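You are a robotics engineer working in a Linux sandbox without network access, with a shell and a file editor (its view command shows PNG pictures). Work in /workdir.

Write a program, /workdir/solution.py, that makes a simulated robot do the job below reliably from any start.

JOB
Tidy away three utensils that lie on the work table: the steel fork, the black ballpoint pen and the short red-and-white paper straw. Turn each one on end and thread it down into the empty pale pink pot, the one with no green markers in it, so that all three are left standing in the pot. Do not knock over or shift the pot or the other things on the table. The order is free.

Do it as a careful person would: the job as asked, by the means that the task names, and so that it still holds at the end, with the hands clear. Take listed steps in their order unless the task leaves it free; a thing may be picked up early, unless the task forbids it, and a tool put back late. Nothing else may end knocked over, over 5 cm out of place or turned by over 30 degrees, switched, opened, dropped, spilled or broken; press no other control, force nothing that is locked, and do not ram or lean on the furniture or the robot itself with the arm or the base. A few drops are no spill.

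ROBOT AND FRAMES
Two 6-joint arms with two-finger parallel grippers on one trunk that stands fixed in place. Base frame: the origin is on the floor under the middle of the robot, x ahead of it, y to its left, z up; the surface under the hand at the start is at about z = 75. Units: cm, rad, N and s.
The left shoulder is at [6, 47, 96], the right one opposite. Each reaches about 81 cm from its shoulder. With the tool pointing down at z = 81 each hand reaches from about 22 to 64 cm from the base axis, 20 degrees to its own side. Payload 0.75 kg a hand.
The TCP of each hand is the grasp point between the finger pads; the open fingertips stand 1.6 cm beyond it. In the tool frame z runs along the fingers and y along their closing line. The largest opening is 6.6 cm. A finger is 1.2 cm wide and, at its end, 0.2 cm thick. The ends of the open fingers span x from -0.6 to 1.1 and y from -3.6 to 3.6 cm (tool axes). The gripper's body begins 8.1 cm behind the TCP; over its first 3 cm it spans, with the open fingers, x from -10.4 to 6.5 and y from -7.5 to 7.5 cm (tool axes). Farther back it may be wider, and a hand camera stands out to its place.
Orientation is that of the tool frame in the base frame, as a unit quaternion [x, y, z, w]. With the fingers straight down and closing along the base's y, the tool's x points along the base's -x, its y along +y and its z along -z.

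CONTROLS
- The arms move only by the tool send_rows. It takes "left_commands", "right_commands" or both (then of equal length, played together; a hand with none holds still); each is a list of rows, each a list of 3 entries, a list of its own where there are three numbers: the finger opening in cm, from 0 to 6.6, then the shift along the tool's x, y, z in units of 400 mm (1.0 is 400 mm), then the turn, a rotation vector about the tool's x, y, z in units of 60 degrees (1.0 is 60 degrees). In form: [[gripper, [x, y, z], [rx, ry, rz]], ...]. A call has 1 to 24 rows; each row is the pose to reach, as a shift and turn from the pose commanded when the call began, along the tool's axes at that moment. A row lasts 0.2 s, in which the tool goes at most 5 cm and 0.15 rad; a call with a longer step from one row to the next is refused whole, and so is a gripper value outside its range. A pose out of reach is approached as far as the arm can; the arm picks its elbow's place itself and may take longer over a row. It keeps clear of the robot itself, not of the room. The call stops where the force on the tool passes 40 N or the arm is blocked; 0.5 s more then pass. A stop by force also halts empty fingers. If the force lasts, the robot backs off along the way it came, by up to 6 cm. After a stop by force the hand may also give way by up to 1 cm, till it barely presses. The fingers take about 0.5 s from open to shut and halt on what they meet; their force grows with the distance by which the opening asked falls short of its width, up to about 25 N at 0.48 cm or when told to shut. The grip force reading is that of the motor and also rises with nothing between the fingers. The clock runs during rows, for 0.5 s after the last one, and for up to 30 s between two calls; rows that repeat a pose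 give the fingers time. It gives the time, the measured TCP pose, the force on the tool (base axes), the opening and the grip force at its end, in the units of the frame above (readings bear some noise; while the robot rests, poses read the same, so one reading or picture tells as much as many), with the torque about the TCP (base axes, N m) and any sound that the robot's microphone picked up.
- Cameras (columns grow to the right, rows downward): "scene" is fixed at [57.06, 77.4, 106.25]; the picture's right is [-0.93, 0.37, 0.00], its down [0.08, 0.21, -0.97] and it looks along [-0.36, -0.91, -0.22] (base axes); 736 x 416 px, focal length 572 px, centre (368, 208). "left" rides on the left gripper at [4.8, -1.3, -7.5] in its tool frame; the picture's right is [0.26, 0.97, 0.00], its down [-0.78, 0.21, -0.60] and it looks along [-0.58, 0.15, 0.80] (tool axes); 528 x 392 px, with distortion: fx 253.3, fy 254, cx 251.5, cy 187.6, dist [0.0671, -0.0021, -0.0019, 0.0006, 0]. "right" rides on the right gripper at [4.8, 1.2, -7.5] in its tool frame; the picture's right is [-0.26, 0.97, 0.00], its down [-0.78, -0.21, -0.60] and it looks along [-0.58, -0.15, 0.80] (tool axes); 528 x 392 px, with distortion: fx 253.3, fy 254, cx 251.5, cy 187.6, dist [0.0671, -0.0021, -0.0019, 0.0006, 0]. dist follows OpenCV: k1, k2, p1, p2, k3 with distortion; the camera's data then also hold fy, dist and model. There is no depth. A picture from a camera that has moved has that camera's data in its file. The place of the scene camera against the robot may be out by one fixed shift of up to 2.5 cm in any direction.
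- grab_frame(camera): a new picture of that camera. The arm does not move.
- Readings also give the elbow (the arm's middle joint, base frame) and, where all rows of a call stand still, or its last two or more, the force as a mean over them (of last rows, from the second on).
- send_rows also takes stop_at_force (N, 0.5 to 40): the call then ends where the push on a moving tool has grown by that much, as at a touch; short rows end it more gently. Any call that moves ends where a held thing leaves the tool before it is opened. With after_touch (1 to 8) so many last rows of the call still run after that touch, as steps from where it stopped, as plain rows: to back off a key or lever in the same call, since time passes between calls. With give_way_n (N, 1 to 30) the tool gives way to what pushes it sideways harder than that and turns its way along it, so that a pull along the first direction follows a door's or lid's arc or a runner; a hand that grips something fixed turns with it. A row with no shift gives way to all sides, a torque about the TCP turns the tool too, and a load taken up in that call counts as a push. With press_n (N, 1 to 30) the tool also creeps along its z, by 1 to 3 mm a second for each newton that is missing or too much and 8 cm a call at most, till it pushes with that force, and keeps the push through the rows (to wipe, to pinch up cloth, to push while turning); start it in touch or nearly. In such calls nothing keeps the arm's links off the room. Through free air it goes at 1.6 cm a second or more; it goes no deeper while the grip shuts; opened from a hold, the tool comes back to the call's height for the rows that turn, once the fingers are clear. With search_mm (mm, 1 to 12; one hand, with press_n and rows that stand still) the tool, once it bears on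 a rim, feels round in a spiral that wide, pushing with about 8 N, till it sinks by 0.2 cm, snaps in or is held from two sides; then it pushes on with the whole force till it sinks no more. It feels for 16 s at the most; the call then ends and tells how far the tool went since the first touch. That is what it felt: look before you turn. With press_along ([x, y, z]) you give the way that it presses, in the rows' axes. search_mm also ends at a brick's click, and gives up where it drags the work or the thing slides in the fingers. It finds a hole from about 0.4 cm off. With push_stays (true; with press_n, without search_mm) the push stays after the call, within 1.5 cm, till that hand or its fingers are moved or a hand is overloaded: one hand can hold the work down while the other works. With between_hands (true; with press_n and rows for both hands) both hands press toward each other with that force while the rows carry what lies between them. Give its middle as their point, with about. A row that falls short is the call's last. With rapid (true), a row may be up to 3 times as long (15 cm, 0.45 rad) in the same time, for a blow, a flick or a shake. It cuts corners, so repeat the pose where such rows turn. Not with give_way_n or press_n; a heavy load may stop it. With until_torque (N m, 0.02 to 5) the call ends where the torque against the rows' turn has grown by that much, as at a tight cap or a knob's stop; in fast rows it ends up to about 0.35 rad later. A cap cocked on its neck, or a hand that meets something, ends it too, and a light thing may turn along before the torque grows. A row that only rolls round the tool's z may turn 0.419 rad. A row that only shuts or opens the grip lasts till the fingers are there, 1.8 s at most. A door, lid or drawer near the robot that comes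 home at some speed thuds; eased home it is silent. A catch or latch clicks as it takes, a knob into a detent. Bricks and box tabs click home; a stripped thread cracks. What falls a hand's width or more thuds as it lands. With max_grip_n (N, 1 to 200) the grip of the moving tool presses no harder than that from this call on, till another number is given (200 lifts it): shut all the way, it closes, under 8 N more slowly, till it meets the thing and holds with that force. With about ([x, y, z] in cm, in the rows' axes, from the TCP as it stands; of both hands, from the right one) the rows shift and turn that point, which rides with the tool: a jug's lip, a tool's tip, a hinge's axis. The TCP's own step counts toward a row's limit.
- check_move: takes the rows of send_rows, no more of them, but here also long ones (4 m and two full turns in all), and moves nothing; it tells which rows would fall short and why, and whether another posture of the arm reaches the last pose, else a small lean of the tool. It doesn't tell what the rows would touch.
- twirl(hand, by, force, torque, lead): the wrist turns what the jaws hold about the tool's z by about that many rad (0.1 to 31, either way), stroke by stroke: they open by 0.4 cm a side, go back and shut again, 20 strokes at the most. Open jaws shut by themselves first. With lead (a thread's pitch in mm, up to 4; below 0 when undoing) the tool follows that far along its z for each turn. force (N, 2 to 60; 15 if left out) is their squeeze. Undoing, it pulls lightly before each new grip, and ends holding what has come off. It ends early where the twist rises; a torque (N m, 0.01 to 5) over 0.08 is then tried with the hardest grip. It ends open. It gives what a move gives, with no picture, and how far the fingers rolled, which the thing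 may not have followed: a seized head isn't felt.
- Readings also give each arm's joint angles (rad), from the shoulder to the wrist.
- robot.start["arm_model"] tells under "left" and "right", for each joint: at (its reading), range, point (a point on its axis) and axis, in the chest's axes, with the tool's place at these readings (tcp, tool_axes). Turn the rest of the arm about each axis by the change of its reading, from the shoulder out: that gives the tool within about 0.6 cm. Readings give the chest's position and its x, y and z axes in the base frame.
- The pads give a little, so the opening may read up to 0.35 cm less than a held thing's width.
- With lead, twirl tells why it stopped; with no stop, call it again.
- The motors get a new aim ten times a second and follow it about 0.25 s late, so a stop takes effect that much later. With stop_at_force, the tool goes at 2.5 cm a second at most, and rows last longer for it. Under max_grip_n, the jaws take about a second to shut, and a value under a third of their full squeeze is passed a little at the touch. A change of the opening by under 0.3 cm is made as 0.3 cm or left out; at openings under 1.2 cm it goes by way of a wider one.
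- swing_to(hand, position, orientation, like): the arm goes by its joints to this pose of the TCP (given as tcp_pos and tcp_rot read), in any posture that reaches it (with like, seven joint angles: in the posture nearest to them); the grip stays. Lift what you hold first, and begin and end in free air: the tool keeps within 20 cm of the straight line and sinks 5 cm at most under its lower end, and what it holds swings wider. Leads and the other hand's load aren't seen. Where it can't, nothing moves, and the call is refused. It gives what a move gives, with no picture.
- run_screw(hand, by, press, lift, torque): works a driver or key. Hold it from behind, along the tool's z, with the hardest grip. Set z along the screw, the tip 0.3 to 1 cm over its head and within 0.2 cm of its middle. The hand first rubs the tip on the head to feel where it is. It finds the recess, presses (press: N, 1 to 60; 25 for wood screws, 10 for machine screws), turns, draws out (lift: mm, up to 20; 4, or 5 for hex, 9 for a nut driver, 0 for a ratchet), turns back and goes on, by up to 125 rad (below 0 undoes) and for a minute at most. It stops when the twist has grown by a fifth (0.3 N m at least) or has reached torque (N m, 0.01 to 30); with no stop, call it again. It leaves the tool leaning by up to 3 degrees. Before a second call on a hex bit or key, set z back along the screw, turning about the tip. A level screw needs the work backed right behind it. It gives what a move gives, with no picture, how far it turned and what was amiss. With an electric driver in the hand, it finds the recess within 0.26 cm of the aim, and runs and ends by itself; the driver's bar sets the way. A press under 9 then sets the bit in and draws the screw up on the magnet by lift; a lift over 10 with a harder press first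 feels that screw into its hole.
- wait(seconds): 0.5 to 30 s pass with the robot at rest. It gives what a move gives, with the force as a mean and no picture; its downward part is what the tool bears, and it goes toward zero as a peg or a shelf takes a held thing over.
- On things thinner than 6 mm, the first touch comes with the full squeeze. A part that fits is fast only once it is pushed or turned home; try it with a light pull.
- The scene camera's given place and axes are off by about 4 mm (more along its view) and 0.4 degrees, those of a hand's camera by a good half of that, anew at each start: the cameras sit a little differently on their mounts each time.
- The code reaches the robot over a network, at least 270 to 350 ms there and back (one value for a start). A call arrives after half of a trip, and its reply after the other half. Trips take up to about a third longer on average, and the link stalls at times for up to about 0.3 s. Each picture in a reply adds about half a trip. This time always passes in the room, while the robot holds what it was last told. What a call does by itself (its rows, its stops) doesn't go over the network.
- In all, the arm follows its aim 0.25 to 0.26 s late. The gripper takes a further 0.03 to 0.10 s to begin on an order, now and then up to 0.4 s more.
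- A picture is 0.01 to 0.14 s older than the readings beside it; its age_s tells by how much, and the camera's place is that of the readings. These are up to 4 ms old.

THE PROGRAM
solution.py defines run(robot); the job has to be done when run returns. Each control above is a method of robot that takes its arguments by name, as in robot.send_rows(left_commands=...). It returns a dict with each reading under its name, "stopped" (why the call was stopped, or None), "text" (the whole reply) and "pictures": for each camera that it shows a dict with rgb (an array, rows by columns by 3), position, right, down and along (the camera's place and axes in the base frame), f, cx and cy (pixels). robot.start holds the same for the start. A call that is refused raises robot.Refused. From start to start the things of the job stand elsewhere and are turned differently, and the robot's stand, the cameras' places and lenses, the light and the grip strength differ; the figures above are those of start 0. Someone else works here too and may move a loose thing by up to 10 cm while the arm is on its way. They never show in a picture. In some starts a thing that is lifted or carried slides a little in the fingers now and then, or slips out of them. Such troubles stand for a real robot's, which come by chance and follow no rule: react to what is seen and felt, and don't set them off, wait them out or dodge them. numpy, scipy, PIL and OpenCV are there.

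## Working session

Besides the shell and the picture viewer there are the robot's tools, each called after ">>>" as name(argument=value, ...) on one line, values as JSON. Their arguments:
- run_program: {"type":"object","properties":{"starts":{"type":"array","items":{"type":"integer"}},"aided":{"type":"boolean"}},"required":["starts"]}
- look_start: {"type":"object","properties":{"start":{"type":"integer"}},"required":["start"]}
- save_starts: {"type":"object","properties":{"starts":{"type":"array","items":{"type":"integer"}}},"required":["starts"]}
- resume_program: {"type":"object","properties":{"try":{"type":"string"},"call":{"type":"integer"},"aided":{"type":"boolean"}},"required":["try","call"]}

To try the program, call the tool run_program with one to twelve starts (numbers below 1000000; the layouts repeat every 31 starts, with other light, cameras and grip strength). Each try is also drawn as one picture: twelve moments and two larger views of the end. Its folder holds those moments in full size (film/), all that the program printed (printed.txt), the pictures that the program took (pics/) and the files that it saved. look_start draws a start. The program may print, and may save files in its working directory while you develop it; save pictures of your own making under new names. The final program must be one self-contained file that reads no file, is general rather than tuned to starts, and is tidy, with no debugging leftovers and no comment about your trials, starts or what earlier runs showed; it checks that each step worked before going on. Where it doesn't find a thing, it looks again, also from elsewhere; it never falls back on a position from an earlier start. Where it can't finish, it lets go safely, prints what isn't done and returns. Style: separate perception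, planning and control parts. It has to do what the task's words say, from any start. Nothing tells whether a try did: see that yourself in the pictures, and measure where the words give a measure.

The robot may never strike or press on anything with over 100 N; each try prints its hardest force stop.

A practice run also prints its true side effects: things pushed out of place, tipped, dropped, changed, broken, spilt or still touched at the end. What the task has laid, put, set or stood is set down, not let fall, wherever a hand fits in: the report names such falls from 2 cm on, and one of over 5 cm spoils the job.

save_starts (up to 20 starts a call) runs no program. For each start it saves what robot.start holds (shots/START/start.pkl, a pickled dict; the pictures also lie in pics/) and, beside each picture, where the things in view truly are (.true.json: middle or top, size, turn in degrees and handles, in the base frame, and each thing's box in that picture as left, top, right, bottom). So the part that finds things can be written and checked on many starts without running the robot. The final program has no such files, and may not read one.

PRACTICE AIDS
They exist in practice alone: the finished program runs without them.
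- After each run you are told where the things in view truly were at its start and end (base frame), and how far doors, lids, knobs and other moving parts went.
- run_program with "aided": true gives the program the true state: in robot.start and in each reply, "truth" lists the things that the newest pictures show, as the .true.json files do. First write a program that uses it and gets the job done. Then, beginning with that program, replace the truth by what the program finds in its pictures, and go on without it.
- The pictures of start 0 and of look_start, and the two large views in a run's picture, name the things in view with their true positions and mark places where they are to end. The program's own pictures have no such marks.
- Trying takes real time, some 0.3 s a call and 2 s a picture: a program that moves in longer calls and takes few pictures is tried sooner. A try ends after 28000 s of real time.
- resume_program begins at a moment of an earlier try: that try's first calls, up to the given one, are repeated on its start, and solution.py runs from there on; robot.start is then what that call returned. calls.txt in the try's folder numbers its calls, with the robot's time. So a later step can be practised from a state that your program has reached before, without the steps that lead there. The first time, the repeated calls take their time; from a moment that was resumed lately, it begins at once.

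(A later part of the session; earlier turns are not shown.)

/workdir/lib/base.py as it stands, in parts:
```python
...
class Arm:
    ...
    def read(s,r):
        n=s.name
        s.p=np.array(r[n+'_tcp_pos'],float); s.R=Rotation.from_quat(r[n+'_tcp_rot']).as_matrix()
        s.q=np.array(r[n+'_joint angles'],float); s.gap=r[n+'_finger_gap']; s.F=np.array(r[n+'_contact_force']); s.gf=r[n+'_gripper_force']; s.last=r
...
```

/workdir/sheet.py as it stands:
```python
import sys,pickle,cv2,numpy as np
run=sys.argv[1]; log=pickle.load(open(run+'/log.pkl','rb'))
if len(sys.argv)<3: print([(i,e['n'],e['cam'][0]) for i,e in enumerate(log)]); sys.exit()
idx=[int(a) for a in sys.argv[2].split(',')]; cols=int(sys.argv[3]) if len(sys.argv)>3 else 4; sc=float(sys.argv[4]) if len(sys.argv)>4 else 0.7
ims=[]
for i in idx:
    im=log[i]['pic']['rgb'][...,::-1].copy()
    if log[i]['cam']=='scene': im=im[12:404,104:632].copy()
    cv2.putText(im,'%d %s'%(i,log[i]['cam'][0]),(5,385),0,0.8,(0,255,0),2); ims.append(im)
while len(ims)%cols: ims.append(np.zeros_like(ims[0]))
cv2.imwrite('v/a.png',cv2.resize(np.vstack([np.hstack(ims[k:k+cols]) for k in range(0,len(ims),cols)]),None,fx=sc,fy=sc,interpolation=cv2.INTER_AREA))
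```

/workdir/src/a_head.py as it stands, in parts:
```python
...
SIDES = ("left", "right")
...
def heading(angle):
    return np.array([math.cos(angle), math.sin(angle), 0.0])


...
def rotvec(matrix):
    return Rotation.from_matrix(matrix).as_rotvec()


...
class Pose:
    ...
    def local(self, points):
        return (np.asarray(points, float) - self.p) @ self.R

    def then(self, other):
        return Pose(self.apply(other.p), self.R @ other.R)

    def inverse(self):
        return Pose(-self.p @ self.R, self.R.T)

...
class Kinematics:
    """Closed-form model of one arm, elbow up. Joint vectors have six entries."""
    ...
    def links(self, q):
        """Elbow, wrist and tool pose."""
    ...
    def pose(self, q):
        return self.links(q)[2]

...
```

View /workdir/v/a.png

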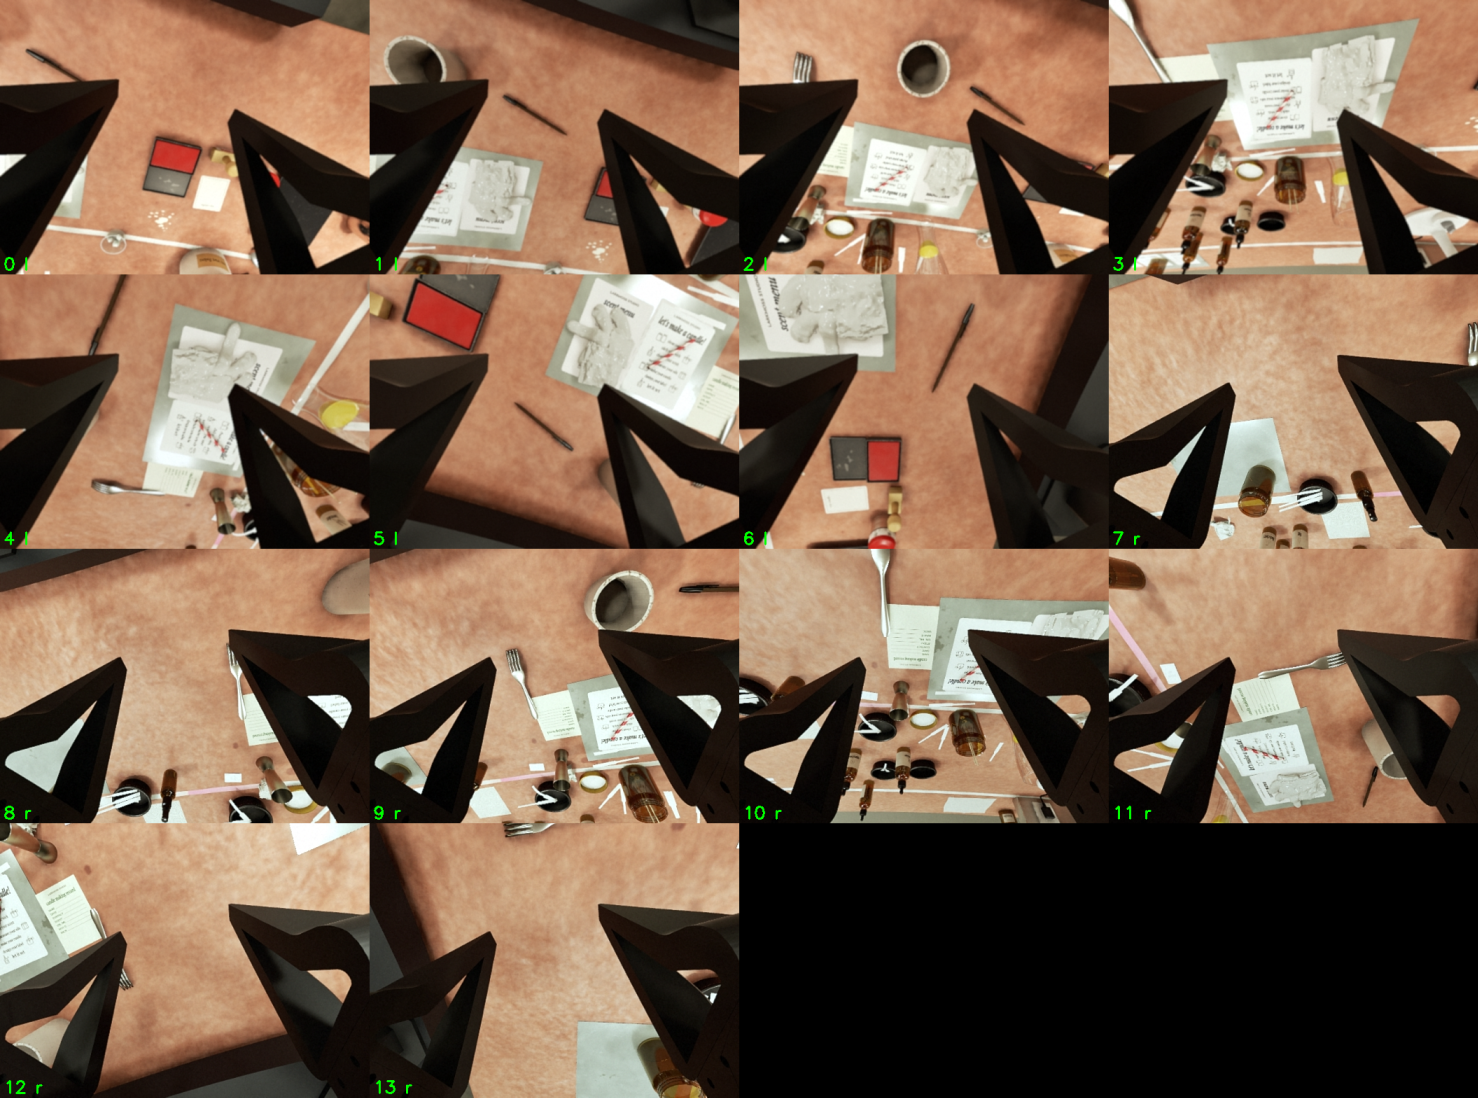

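```bash
cd /workdir; cat exp/e5.py; python - <<'E'
import pickle,numpy as np
d=pickle.load(open('runs/007_start13/fr.pkl','rb')); print(type(d),len(d)); print(d[0]); 
st=pickle.load(open('shots/0/start.pkl','rb')); print(st['arm_model']['left']['range'], st['arm_model']['left']['axis'])
E
python sheet.py runs/006_start12 23,27,29,47,49,68 3 0.95
```

```text
def run(robot):
    arms={s:Kinematics(robot.start,s) for s in SIDES}
    table=TableMap(robot.start,arms)
    hands={s:Hand(robot,s,table) for s in SIDES}
    Hand.FRICTION=np.zeros(6); Hand.DROOP=np.zeros(6)
    rng=np.random.default_rng(1); D=[]
    P=lambda h,x,y,z,f,l:Pose(np.array([x,y*(1 if h.side=='left' else -1),z],float),tool_axes(rad(f)*(1 if h.side=='left' else -1),rad(l)))
    for h in hands.values(): h.synchronise()
    def go(h,pose,tag,rest=1):
        q0=h.arm.joints(h.aim); q1=h.arm.joints(pose); m0=h.q.copy()
        path=list(np.linspace(q0,q1,max(2,int(abs(q1-q0).max()/0.004))))
        poses=h._rows(path,3.5 if tag=='big' else 1.0); h._send(poses+poses[-1:]*rest); r=h.q.copy(); rp=h.read_pose; h.picture()
        D.append(dict(side=h.side,tag=tag,c0=q0,c=q1,m0=m0,m=h.q.copy(),r=r,F=h.force,cp=pose.p,mp=h.arm.pose(h.q).p,rp=rp.p))
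    for h in sorted(hands.values(),key=lambda h:-abs(h.pose.p[1])): go(h,P(h,28,50,106,0,0),'big')
    for h in hands.values():
        for base in [(30,35,90,-90,30),(56,14,87,-30,35),(35,5,100,110,-35),(44,22,88,30,30)]:
            B=P(h,*base); go(h,B.shifted(8*UP-4*heading(azimuth(B.p-h.arm.shoulder))),'big'); go(h,B,'big')
            for dz in (-2,-0.3,-0.3,0.3,0.3,0.3,0.3,0.3,0.3,0.3,0.3,2,-0.5,-0.5,-0.5,-0.5,-0.5):
                go(h,h.aim.shifted(dz*UP),'z')
            go(h,h.aim,'rest',rest=8)
            go(h,B.shifted(10*UP-4*heading(azimuth(B.p-h.arm.shoulder))),'big')
        for k in range(14):
            while True:
                B=P(h,rng.uniform(28,56),rng.uniform(5,45),rng.uniform(96,106),rng.uniform(-130,90),rng.uniform(-35,35))
                if h.arm.slack(h.arm.joints(B))>0.1: break
            go(h,B,'big')
        go(h,P(h,28,50,106,0,0),'big')
    pickle.dump(D,open('fr.pkl','wb'))
<class 'list'> 200
{'side': 'left', 'tag': 'big', 'c0': array([ 2.12254527e-01, -2.71714924e-02,  1.81067801e+00,  1.44273444e-04,
        1.36831479e+00,  2.10224793e-01]), 'c': array([-0.13520286, -0.45434183,  2.01150777, -0.        ,  1.5844584 ,
       -0.13520286]), 'm0': array([ 0.211, -0.026,  1.812,  0.   ,  1.368,  0.208]), 'm': array([-1.24912019e-01, -4.36020242e-01,  2.01574083e+00, -8.27249520e-05,
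        1.58128569e+00, -1.23830060e-01]), 'r': array([-0.122, -0.436,  2.016,  0.   ,  1.581, -0.12 ]), 'F': array([12.3,  0.7,  4.4]), 'cp': array([ 28.,  50., 106.]), 'mp': array([ 28.18580373,  49.79493114, 105.46531861]), 'rp': array([ 28.21,  49.73, 105.45])}
[[-3.05433, 3.05433], [-1.81514, 1.22173], [0.0, 0.0], [0.03491, 3.10669], [-3.05433, 3.05433], [-1.8326, 2.19911], [-3.05433, 3.05433]] [[0.0, 0.0, -1.0], [0.512, 0.859, 0.0], [0.0, 0.0, 0.0], [0.512, 0.859, 0.0], [-0.8385, 0.4998, 0.2169], [0.5124, 0.8588, 0.0018], [0.0094, -0.0077, 0.9999]]
```

View /workdir/v/a.png

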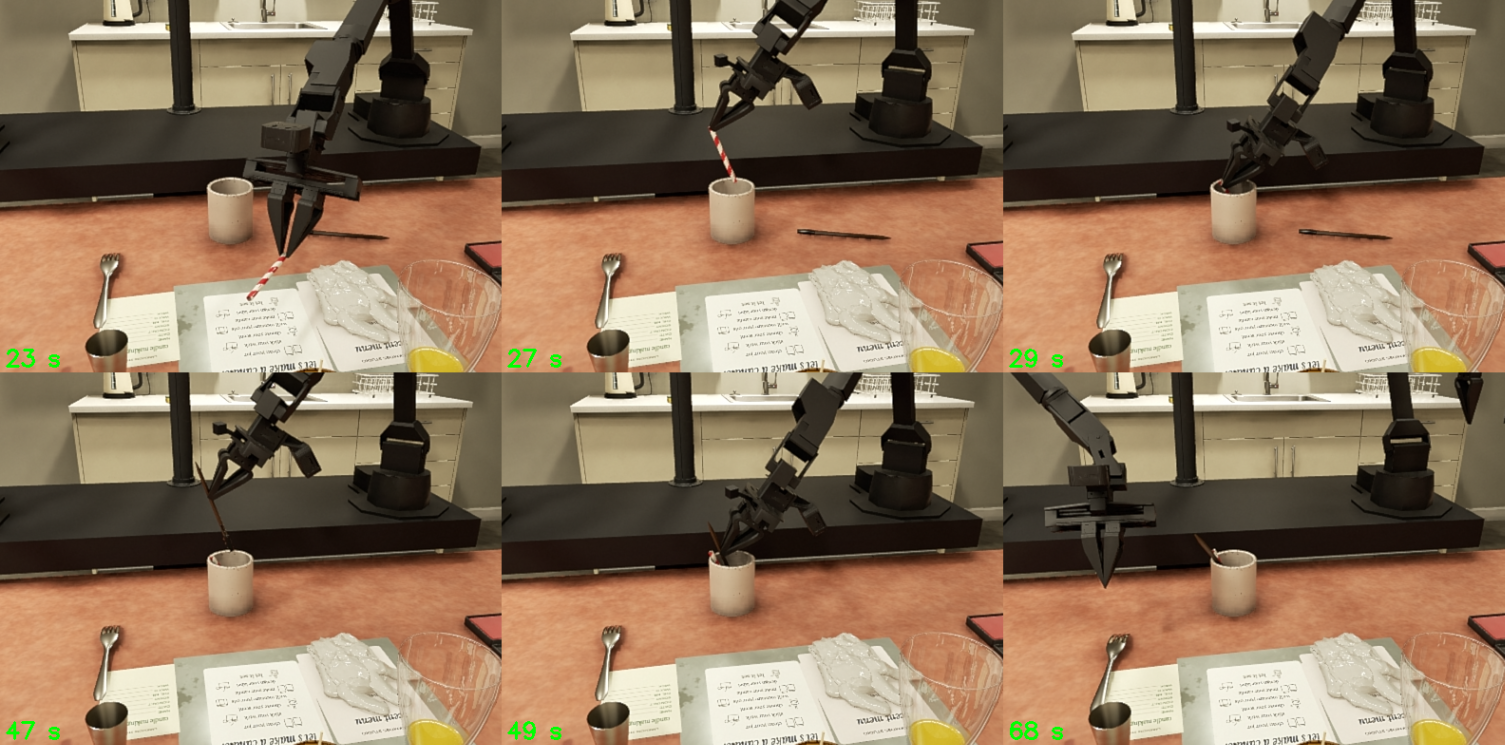

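```bash
cd /workdir; cat > lib/fric.py <<'E'
import pickle,numpy as np
exec(open('src/a_head.py').read())
np.set_printoptions(suppress=True,precision=2,linewidth=160)
D=pickle.load(open('runs/007_start13/fr.pkl','rb')); st=pickle.load(open('shots/13/start.pkl','rb'))
arms={s:Kinematics(st,s) for s in SIDES}
rows=[]
for d in D:
    a=arms[d['side']]; el,wr,p=a.links(d['m']); out=heading(a.sense*d['m'][0])
    e=(el-a.shoulder)@out; w=(wr-el)@out; t=(p.p-wr)@out
    rows.append((d['m']-d['m0'],d['c']-d['m'],d['c']-d['r'],d['r']-d['m'],e,w,t,d['tag'],d['side']))
for j in range(6):
    for sg in (1,-1):
        R=[r for r in rows if sg*r[0][j]>0.004]
        y=np.array([r[1][j] for r in R])*1e3; yr=np.array([r[2][j] for r in R])*1e3; dm=np.array([r[3][j] for r in R])*1e3
        A=np.array([[1,r[4],r[5]-29,r[6]] for r in R]); c=np.linalg.lstsq(A,y,rcond=None)[0]
        print(j,sg,len(R),'mean %.1f sd %.1f'%(y.mean(),y.std()),'fit',c,'res %.1f'%(y-A@c).std(),'| r-m %.1f sd %.1f'%(dm.mean(),dm.std()), 'big %.1f'%np.mean([v for v,r in zip(y,R) if r[7]=='big']))
print('e range',min(r[4] for r in rows),max(r[4] for r in rows),'w',min(r[5] for r in rows),max(r[5] for r in rows))
for r in rows[:22]: print(r[7],r[0]*1e3,r[1]*1e3,r[3]*1e3)
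E
python lib/fric.py
```

```text
0 1 25 mean 3.9 sd 3.0 fit [ 4.74 -0.07  0.31  0.01] res 3.0 | r-m 1.0 sd 2.2 big 3.9
0 -1 26 mean -1.1 sd 2.7 fit [-1.51  0.05 -0.02  0.02] res 2.7 | r-m 1.2 sd 1.7 big -1.1
1 1 54 mean 1.8 sd 5.4 fit [ 6.67 -0.31 -0.09 -0.29] res 4.3 | r-m 2.1 sd 3.1 big 1.3
1 -1 49 mean -27.9 sd 9.3 fit [-22.86  -0.91  -0.43  -0.33] res 3.0 | r-m 2.1 sd 3.4 big -27.7
2 1 62 mean -1.7 sd 5.6 fit [-0.92  0.02 -0.08 -0.27] res 5.5 | r-m -1.9 sd 5.1 big -1.1
2 -1 43 mean -18.7 sd 7.5 fit [-17.75  -0.2   -1.     0.09] res 6.7 | r-m -2.6 sd 5.5 big -19.9
3 1 55 mean 4.0 sd 3.3 fit [ 6.15 -0.22 -0.03 -0.1 ] res 2.7 | r-m -0.3 sd 1.4 big 4.0
3 -1 64 mean -1.9 sd 4.0 fit [-1.18 -0.15 -0.26  0.08] res 3.7 | r-m 0.2 sd 1.3 big -2.6
4 1 93 mean 3.2 sd 3.7 fit [ 2.56  0.13 -0.06 -0.25] res 3.4 | r-m -0.6 sd 2.5 big 3.2
4 -1 85 mean -5.0 sd 3.1 fit [-4.64  0.05 -0.08 -0.2 ] res 3.0 | r-m -0.5 sd 2.5 big -5.2
5 1 70 mean 5.0 sd 4.1 fit [ 7.23 -0.17  0.1  -0.05] res 3.9 | r-m 1.1 sd 2.3 big 4.7
5 -1 71 mean -2.0 sd 4.4 fit [-2.02 -0.02  0.07  0.18] res 4.4 | r-m 1.0 sd 2.5 big -1.5
e range -8.053707445228799 25.855613851306146 w 20.793597729334255 30.003807732408312
big [-335.91 -410.02  203.74   -0.08  213.29 -331.83] [-10.29 -18.32  -4.23   0.08   3.17 -11.37] [ 2.91  0.02  0.26  0.08 -0.29  3.83]
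big [-1106.92 -1051.16  1156.82    -2.15   -99.58 -1109.21] [ -1.17 -21.02   4.42   2.15  -8.87   3.12] [-1.08  0.16  0.18  0.15 -0.42 -0.79]
big [  138.72    -5.91   355.6    539.83  -309.8  -1604.82] [ -2.38 -11.27   2.21  12.31  -7.4  -12.82] [-1.81  6.93 -4.34  1.25 -2.48 -2.35]
big [  66.24  274.03   59.09  119.94 -321.71 -181.48] [ 4.17  6.77 -1.33  4.1  -7.88  5.26] [-1.05  6.9  -4.43  1.31 -0.77 -2.86]
z [  2.08  55.81  28.24  40.47 -67.92 -63.1 ] [ 2.09  7.51 -0.76  5.74 -6.11 -0.09] [-2.13  7.09 -4.67 -0.15 -0.85 -2.77]
z [ 0.78  8.57  1.2   5.98 -7.55 -7.58] [ 1.31  7.99  1.93  6.87 -8.37 -3.53] [-0.91  7.52 -5.87  0.87 -0.3  -2.19]
z [  0.71   8.57   6.84   8.35 -11.09 -14.84] [ 0.6   8.61 -1.14  5.83 -7.06  0.08] [-1.62  5.95 -5.71 -0.48  0.79 -1.35]
z [-0.04  0.51  0.51 -1.61  1.14  3.31] [ 0.64 -1.09 -5.42  0.12  1.58  8.  ] [-1.58  7.44 -4.22  1.12 -0.34 -2.66]
z [-0.46 -0.42  0.17 -7.58 10.06  9.7 ] [ 1.1  -9.72 -9.48  0.6   1.34  9.32] [-1.12  7.86 -4.39  1.7  -1.4  -1.36]
z [ 0.72  0.18 -0.37 -5.81  8.99 10.69] [  0.39 -18.8  -13.12  -0.48   2.21   9.45] [-1.84  7.68 -4.02  0.51 -0.39 -2.04]
z [-0.15 -6.94 -1.69 -7.29 11.11 11.44] [  0.54 -20.61 -15.55   0.14   0.98   8.62] [-1.69  7.62 -4.34  0.8  -0.5  -2.48]
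z [-0.76 -6.16 -3.93 -4.19  6.15 10.09] [  1.29 -23.06 -15.85  -2.15   4.74   8.95] [-0.93  6.78 -4.41  0.99 -1.65 -2.57]
z [  0.24 -10.48  -2.26  -6.9   11.89   6.88] [  1.05 -21.04 -17.94  -1.52   2.78  12.29] [-1.17  6.27 -3.15  0.89 -1.54 -2.46]
z [ 0.36 -9.59 -3.29 -6.75  9.82 11.31] [  0.69 -19.76 -19.1   -0.85   2.92  11.02] [-1.53  7.86 -5.87 -0.36 -0.35 -3.77]
z [-0.29 -7.37 -4.75 -6.29  9.84  9.37] [  0.98 -20.54 -18.92  -0.45   3.05  11.51] [-1.24  8.23 -4.12 -0.07 -0.19 -2.14]
z [  0.96 -51.76 -34.09 -34.29  65.31  66.05] [  0.03 -19.35 -17.94  -1.01   4.37   6.92] [-2.2   6.99 -5.03  1.22 -0.5  -4.2 ]
z [ 0.07  0.27 -1.35  0.76 -4.98 -7.87] [-0.04 -7.61 -7.88  6.26 -7.32  0.08] [-2.27  6.72 -3.68  0.46 -1.52 -3.33]
z [  1.73  -0.93   2.4    9.37 -20.53 -10.88] [-1.78  5.75 -1.86  5.35 -3.46 -4.17] [-2.    7.65 -4.08  2.09  0.01 -7.45]
z [  2.28   8.6    7.92   6.85 -19.29  -8.09] [ -4.06  10.    -1.64   7.43  -0.83 -11.67] [-1.28  8.05 -5.    0.23 -1.7  -3.36]
z [  0.95  10.75   8.37   8.3  -14.96 -12.45] [ -5.01  12.52  -2.17   8.55  -2.5  -15.26] [-2.23  7.3  -5.37  0.93 -0.74 -2.91]
z [ -0.42  15.61   9.06  10.02 -17.24 -22.77] [-4.59 10.6  -3.69  8.45 -1.87 -9.02] [-1.81  7.69 -5.43  0.91 -0.5  -3.14]
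rest [-0.04  1.16  1.94  0.21 -1.27 -0.33] [-4.54  9.44 -5.62  8.24 -0.6  -8.69] [-1.77  6.53 -5.37  0.7   0.77 -2.8 ]
```

```bash
cd /workdir; cat > lib/fric2.py <<'E'
import pickle,numpy as np
exec(open('src/a_head.py').read())
np.set_printoptions(suppress=True,precision=3,linewidth=160)
D=pickle.load(open('runs/007_start13/fr.pkl','rb')); st=pickle.load(open('shots/13/start.pkl','rb'))
arms={s:Kinematics(st,s) for s in SIDES}
for s in SIDES:
    a=arms[s]; T=[];B=[];C=[]
    for d in D:
        if d['side']!=s: continue
        pr,pm=a.pose(d['r']),a.pose(d['m']); x=pr.inverse().then(pm)
        T.append(np.r_[x.p,rotvec(x.R)*100]); B.append(pm.p-pr.p); C.append(d['rp']-pr.p)
    T=np.array(T); print(s,'tool',T.mean(0),T.std(0),'base',np.mean(B,0),np.std(B,0),'tcpread-FK',np.mean(C,0),np.std(C,0))
    p=st['pictures'][s]; axes=np.array([p['right'],p['down'],p['along']]).T
    tcp=Pose(np.array(st[s+'_tcp_pos']),Rotation.from_quat(st[s+'_tcp_rot']).as_matrix())
    at=a.pose(np.array(st['arm_model'][s]['at'])[Kinematics.JOINTS]); jr=a.pose(np.array(st[s+'_joint angles'])[Kinematics.JOINTS])
    print(' mount via tcp',tcp.local(p['position']),'via at',at.local(p['position']),'via joints',jr.local(p['position']),p['position'],st['arm_model'][s]['at'],st[s+'_joint angles'])
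for k in (0,1,2,3):
  st=pickle.load(open(f'shots/{k}/start.pkl','rb'))
  for s in SIDES:
    a=Kinematics(st,s);p=st['pictures'][s]
    tcp=Pose(np.array(st[s+'_tcp_pos']),Rotation.from_quat(st[s+'_tcp_rot']).as_matrix())
    at=a.pose(np.array(st['arm_model'][s]['at'])[Kinematics.JOINTS]); jr=a.pose(np.array(st[s+'_joint angles'])[Kinematics.JOINTS])
    print(k,s,' mount via tcp',tcp.local(p['position']),'via at',at.local(p['position']),'via joints',jr.local(p['position']),a.upper,a.fore,a.hand,a.shoulder)
E
python lib/fric2.py
```

```text
left tool [-0.068 -0.023 -0.054 -0.045 -0.     0.009] [0.096 0.096 0.035 0.105 0.086 0.109] base [-0.09   0.058  0.026] [0.055 0.093 0.063] tcpread-FK [-0.017 -0.007 -0.001] [0.024 0.026 0.034]
 mount via tcp [ 4.872 -1.195 -7.424] via at [ 4.881 -1.217 -7.449] via joints [ 4.869 -1.219 -7.489] [ 34.71  38.59 107.31] [0.21136, -0.02653, 0.0, 1.81095, 0.00105, 1.36799, 0.20822] [0.211, -0.026, 0.0, 1.812, 0.002, 1.368, 0.208]
right tool [ 0.025  0.053 -0.012 -0.015 -0.003  0.014] [0.076 0.063 0.042 0.102 0.081 0.102] base [ 0.051 -0.03   0.02 ] [0.078 0.055 0.046] tcpread-FK [-0.014 -0.015  0.014] [0.027 0.027 0.032]
 mount via tcp [ 4.666  1.199 -7.577] via at [ 4.704  1.183 -7.585] via joints [ 4.667  1.193 -7.585] [ 30.52  -3.06 107.97] [0.97145, 0.61348, 0.0, 0.8491, 0.00017, 1.69402, 0.97023] [0.972, 0.613, 0.0, 0.85, 0.0, 1.695, 0.97]
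0 left  mount via tcp [ 4.817 -1.165 -7.459] via at [ 4.818 -1.176 -7.464] via joints [ 4.805 -1.165 -7.518] 30.587495811197098 30.00176328151397 19.97137451453955 [ 5.99 47.01 95.99]
0 right  mount via tcp [ 4.706  1.189 -7.577] via at [ 4.696  1.188 -7.598] via joints [ 4.699  1.196 -7.593] 30.587193398545086 30.003684773707377 19.97188774252449 [  5.99 -46.99  95.99]
1 left  mount via tcp [ 4.745 -1.115 -7.45 ] via at [ 4.746 -1.141 -7.442] via joints [ 4.738 -1.155 -7.462] 30.588569760614828 29.999214989729314 19.981571509768695 [ 5.99 47.01 96.01]
1 right  mount via tcp [ 4.789  1.138 -7.631] via at [ 4.78   1.122 -7.602] via joints [ 4.729  1.146 -7.55 ] 30.585141817555794 30.000089999865 19.971544757479325 [  5.99 -46.99  96.01]
2 left  mount via tcp [ 4.84  -1.289 -7.476] via at [ 4.846 -1.283 -7.446] via joints [ 4.858 -1.251 -7.415] 30.581697140610103 29.994581177272675 19.9706860172604 [ 6.01 46.99 96.01]
2 right  mount via tcp [ 4.668  1.258 -7.578] via at [ 4.695  1.285 -7.561] via joints [ 4.653  1.272 -7.582] 30.587914279989736 30.003614782222492 19.972345881242894 [  6.01 -47.01  96.01]
3 left  mount via tcp [ 4.755 -1.175 -7.495] via at [ 4.764 -1.174 -7.472] via joints [ 4.758 -1.177 -7.449] 30.581438815072126 30.00124830736215 19.971144183546418 [ 6.01 47.   96.  ]
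3 right  mount via tcp [ 4.776  1.198 -7.577] via at [ 4.789  1.179 -7.583] via joints [ 4.762  1.168 -7.54 ] 30.583912437750666 30.005622806400805 19.982182063028052 [  6.01 -47.    96.  ]
```

```bash
cd /workdir; python - <<'E'
import json,glob
for s in (0,17):
    th={}
    for c in ['scene','left','right']:
        for t in json.load(open(f'shots/{s}/pics/000_{c}.true.json'))['things']:
            th.setdefault((t['name'],str(t.get('centre'))),t)
    print(s)
    for t in th.values(): print('  ',t['name'],t.get('centre',t.get('top')),t.get('size'),t.get('foot_top_z'))
print(json.load(open(f'shots/0/pics/000_scene.true.json'))['things'][0])
E
python sheet.py runs/006_start12 14,15,22,25,26,28,31,33,34,42,44,45,46,48,51,53 4 0.7
```

```text
0
   fork [45.1, -8.5, 75.8] [18.2, 2.6, 1.5] [75.0, 76.5]
   pot [28.2, 10.5, 75.7] [5.0, 5.0] None
   ballpoint pen [26.6, 24.7, 75.4] [15.5, 0.8, 0.9] [75.0, 75.9]
   paper straw [54.4, 9.0, 75.6] [10.2, 0.7, 0.7] [75.2, 75.9]
   pen pot [28.2, 10.5, 79.4] [7.5, 7.5, 8.8] [75.0, 83.8]
   used glove [54.1, 24.8, 76.4] None None
   scent menu [57.0, 24.7, 75.1] [12.9, 17.8, 0.0] [75.1, 75.1]
   record card [54.8, -3.6, 75.1] [9.5, 13.5, 0.0] [75.0, 75.1]
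   metal sheet [58.3, 17.4, 75.0] [32.5, 24.5, 0.1] [75.0, 75.1]
   instruction card [58.5, 11.3, 75.2] [13.0, 17.8, 0.0] [75.1, 75.2]
   scent menu [59.0, 12.0, 75.1] [12.7, 17.8, 0.0] [75.1, 75.2]
   ink pad [51.0, 52.5, 75.8] [11.0, 14.4, 1.6] [75.0, 76.6]
   jigger [67.3, -5.2, 79.3] [4.0, 4.0, 8.5] [75.0, 83.5]
   mixing glass [74.1, 24.6, 83.2] [8.5, 8.3, 16.4] [75.0, 91.4]
   scent strip [68.2, 9.1, 75.2] [11.6, 1.2, 0.1] [75.1, 75.3]
   spray button [67.5, -29.4, 85.4] None None
17
   fork [25.9, -37.9, 75.8] [18.2, 2.6, 1.5] [75.0, 76.5]
   pot [35.5, -20.9, 75.7] [5.0, 5.0] None
   ballpoint pen [33.9, -3.5, 75.4] [15.5, 0.8, 0.9] [75.0, 75.9]
   paper straw [44.4, -33.8, 75.6] [10.2, 0.7, 0.7] [75.2, 75.9]
   pen pot [35.5, -20.9, 79.4] [7.5, 7.5, 8.8] [75.0, 83.8]
   jigger [43.9, -51.3, 79.3] [4.0, 4.0, 8.5] [75.0, 83.5]
   spray button [26.9, -68.5, 85.4] None None
   record card [36.2, -41.3, 75.1] [9.5, 13.5, 0.0] [75.0, 75.1]
   spray head [26.9, -68.5, 80.1] [2.2, 2.2, 8.2] [76.0, 84.2]
   wipe sachet [40.7, -59.5, 75.1] [2.8, 4.2, 0.1] [75.0, 75.1]
   crumpled tissue [48.6, -56.1, 76.3] None None
   spray bottle [26.9, -68.5, 79.0] [3.8, 3.8, 8.0] [75.0, 83.0]
   instruction card [49.3, -33.3, 75.2] [13.0, 17.8, 0.0] [75.1, 75.2]
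   scent menu [50.2, -33.3, 75.1] [12.7, 17.8, 0.0] [75.1, 75.2]
   scent strip [54.7, -41.8, 75.2] [11.6, 1.2, 0.1] [75.1, 75.3]
   used glove [55.8, -20.7, 76.4] None None
{'name': 'fork', 'centre': [45.1, -8.5, 75.8], 'size': [18.2, 2.6, 1.5], 'yaw': 0.0, 'tilt': 0, 'foot_top_z': [75.0, 76.5], 'box': [168, 260, 288, 283]}
```

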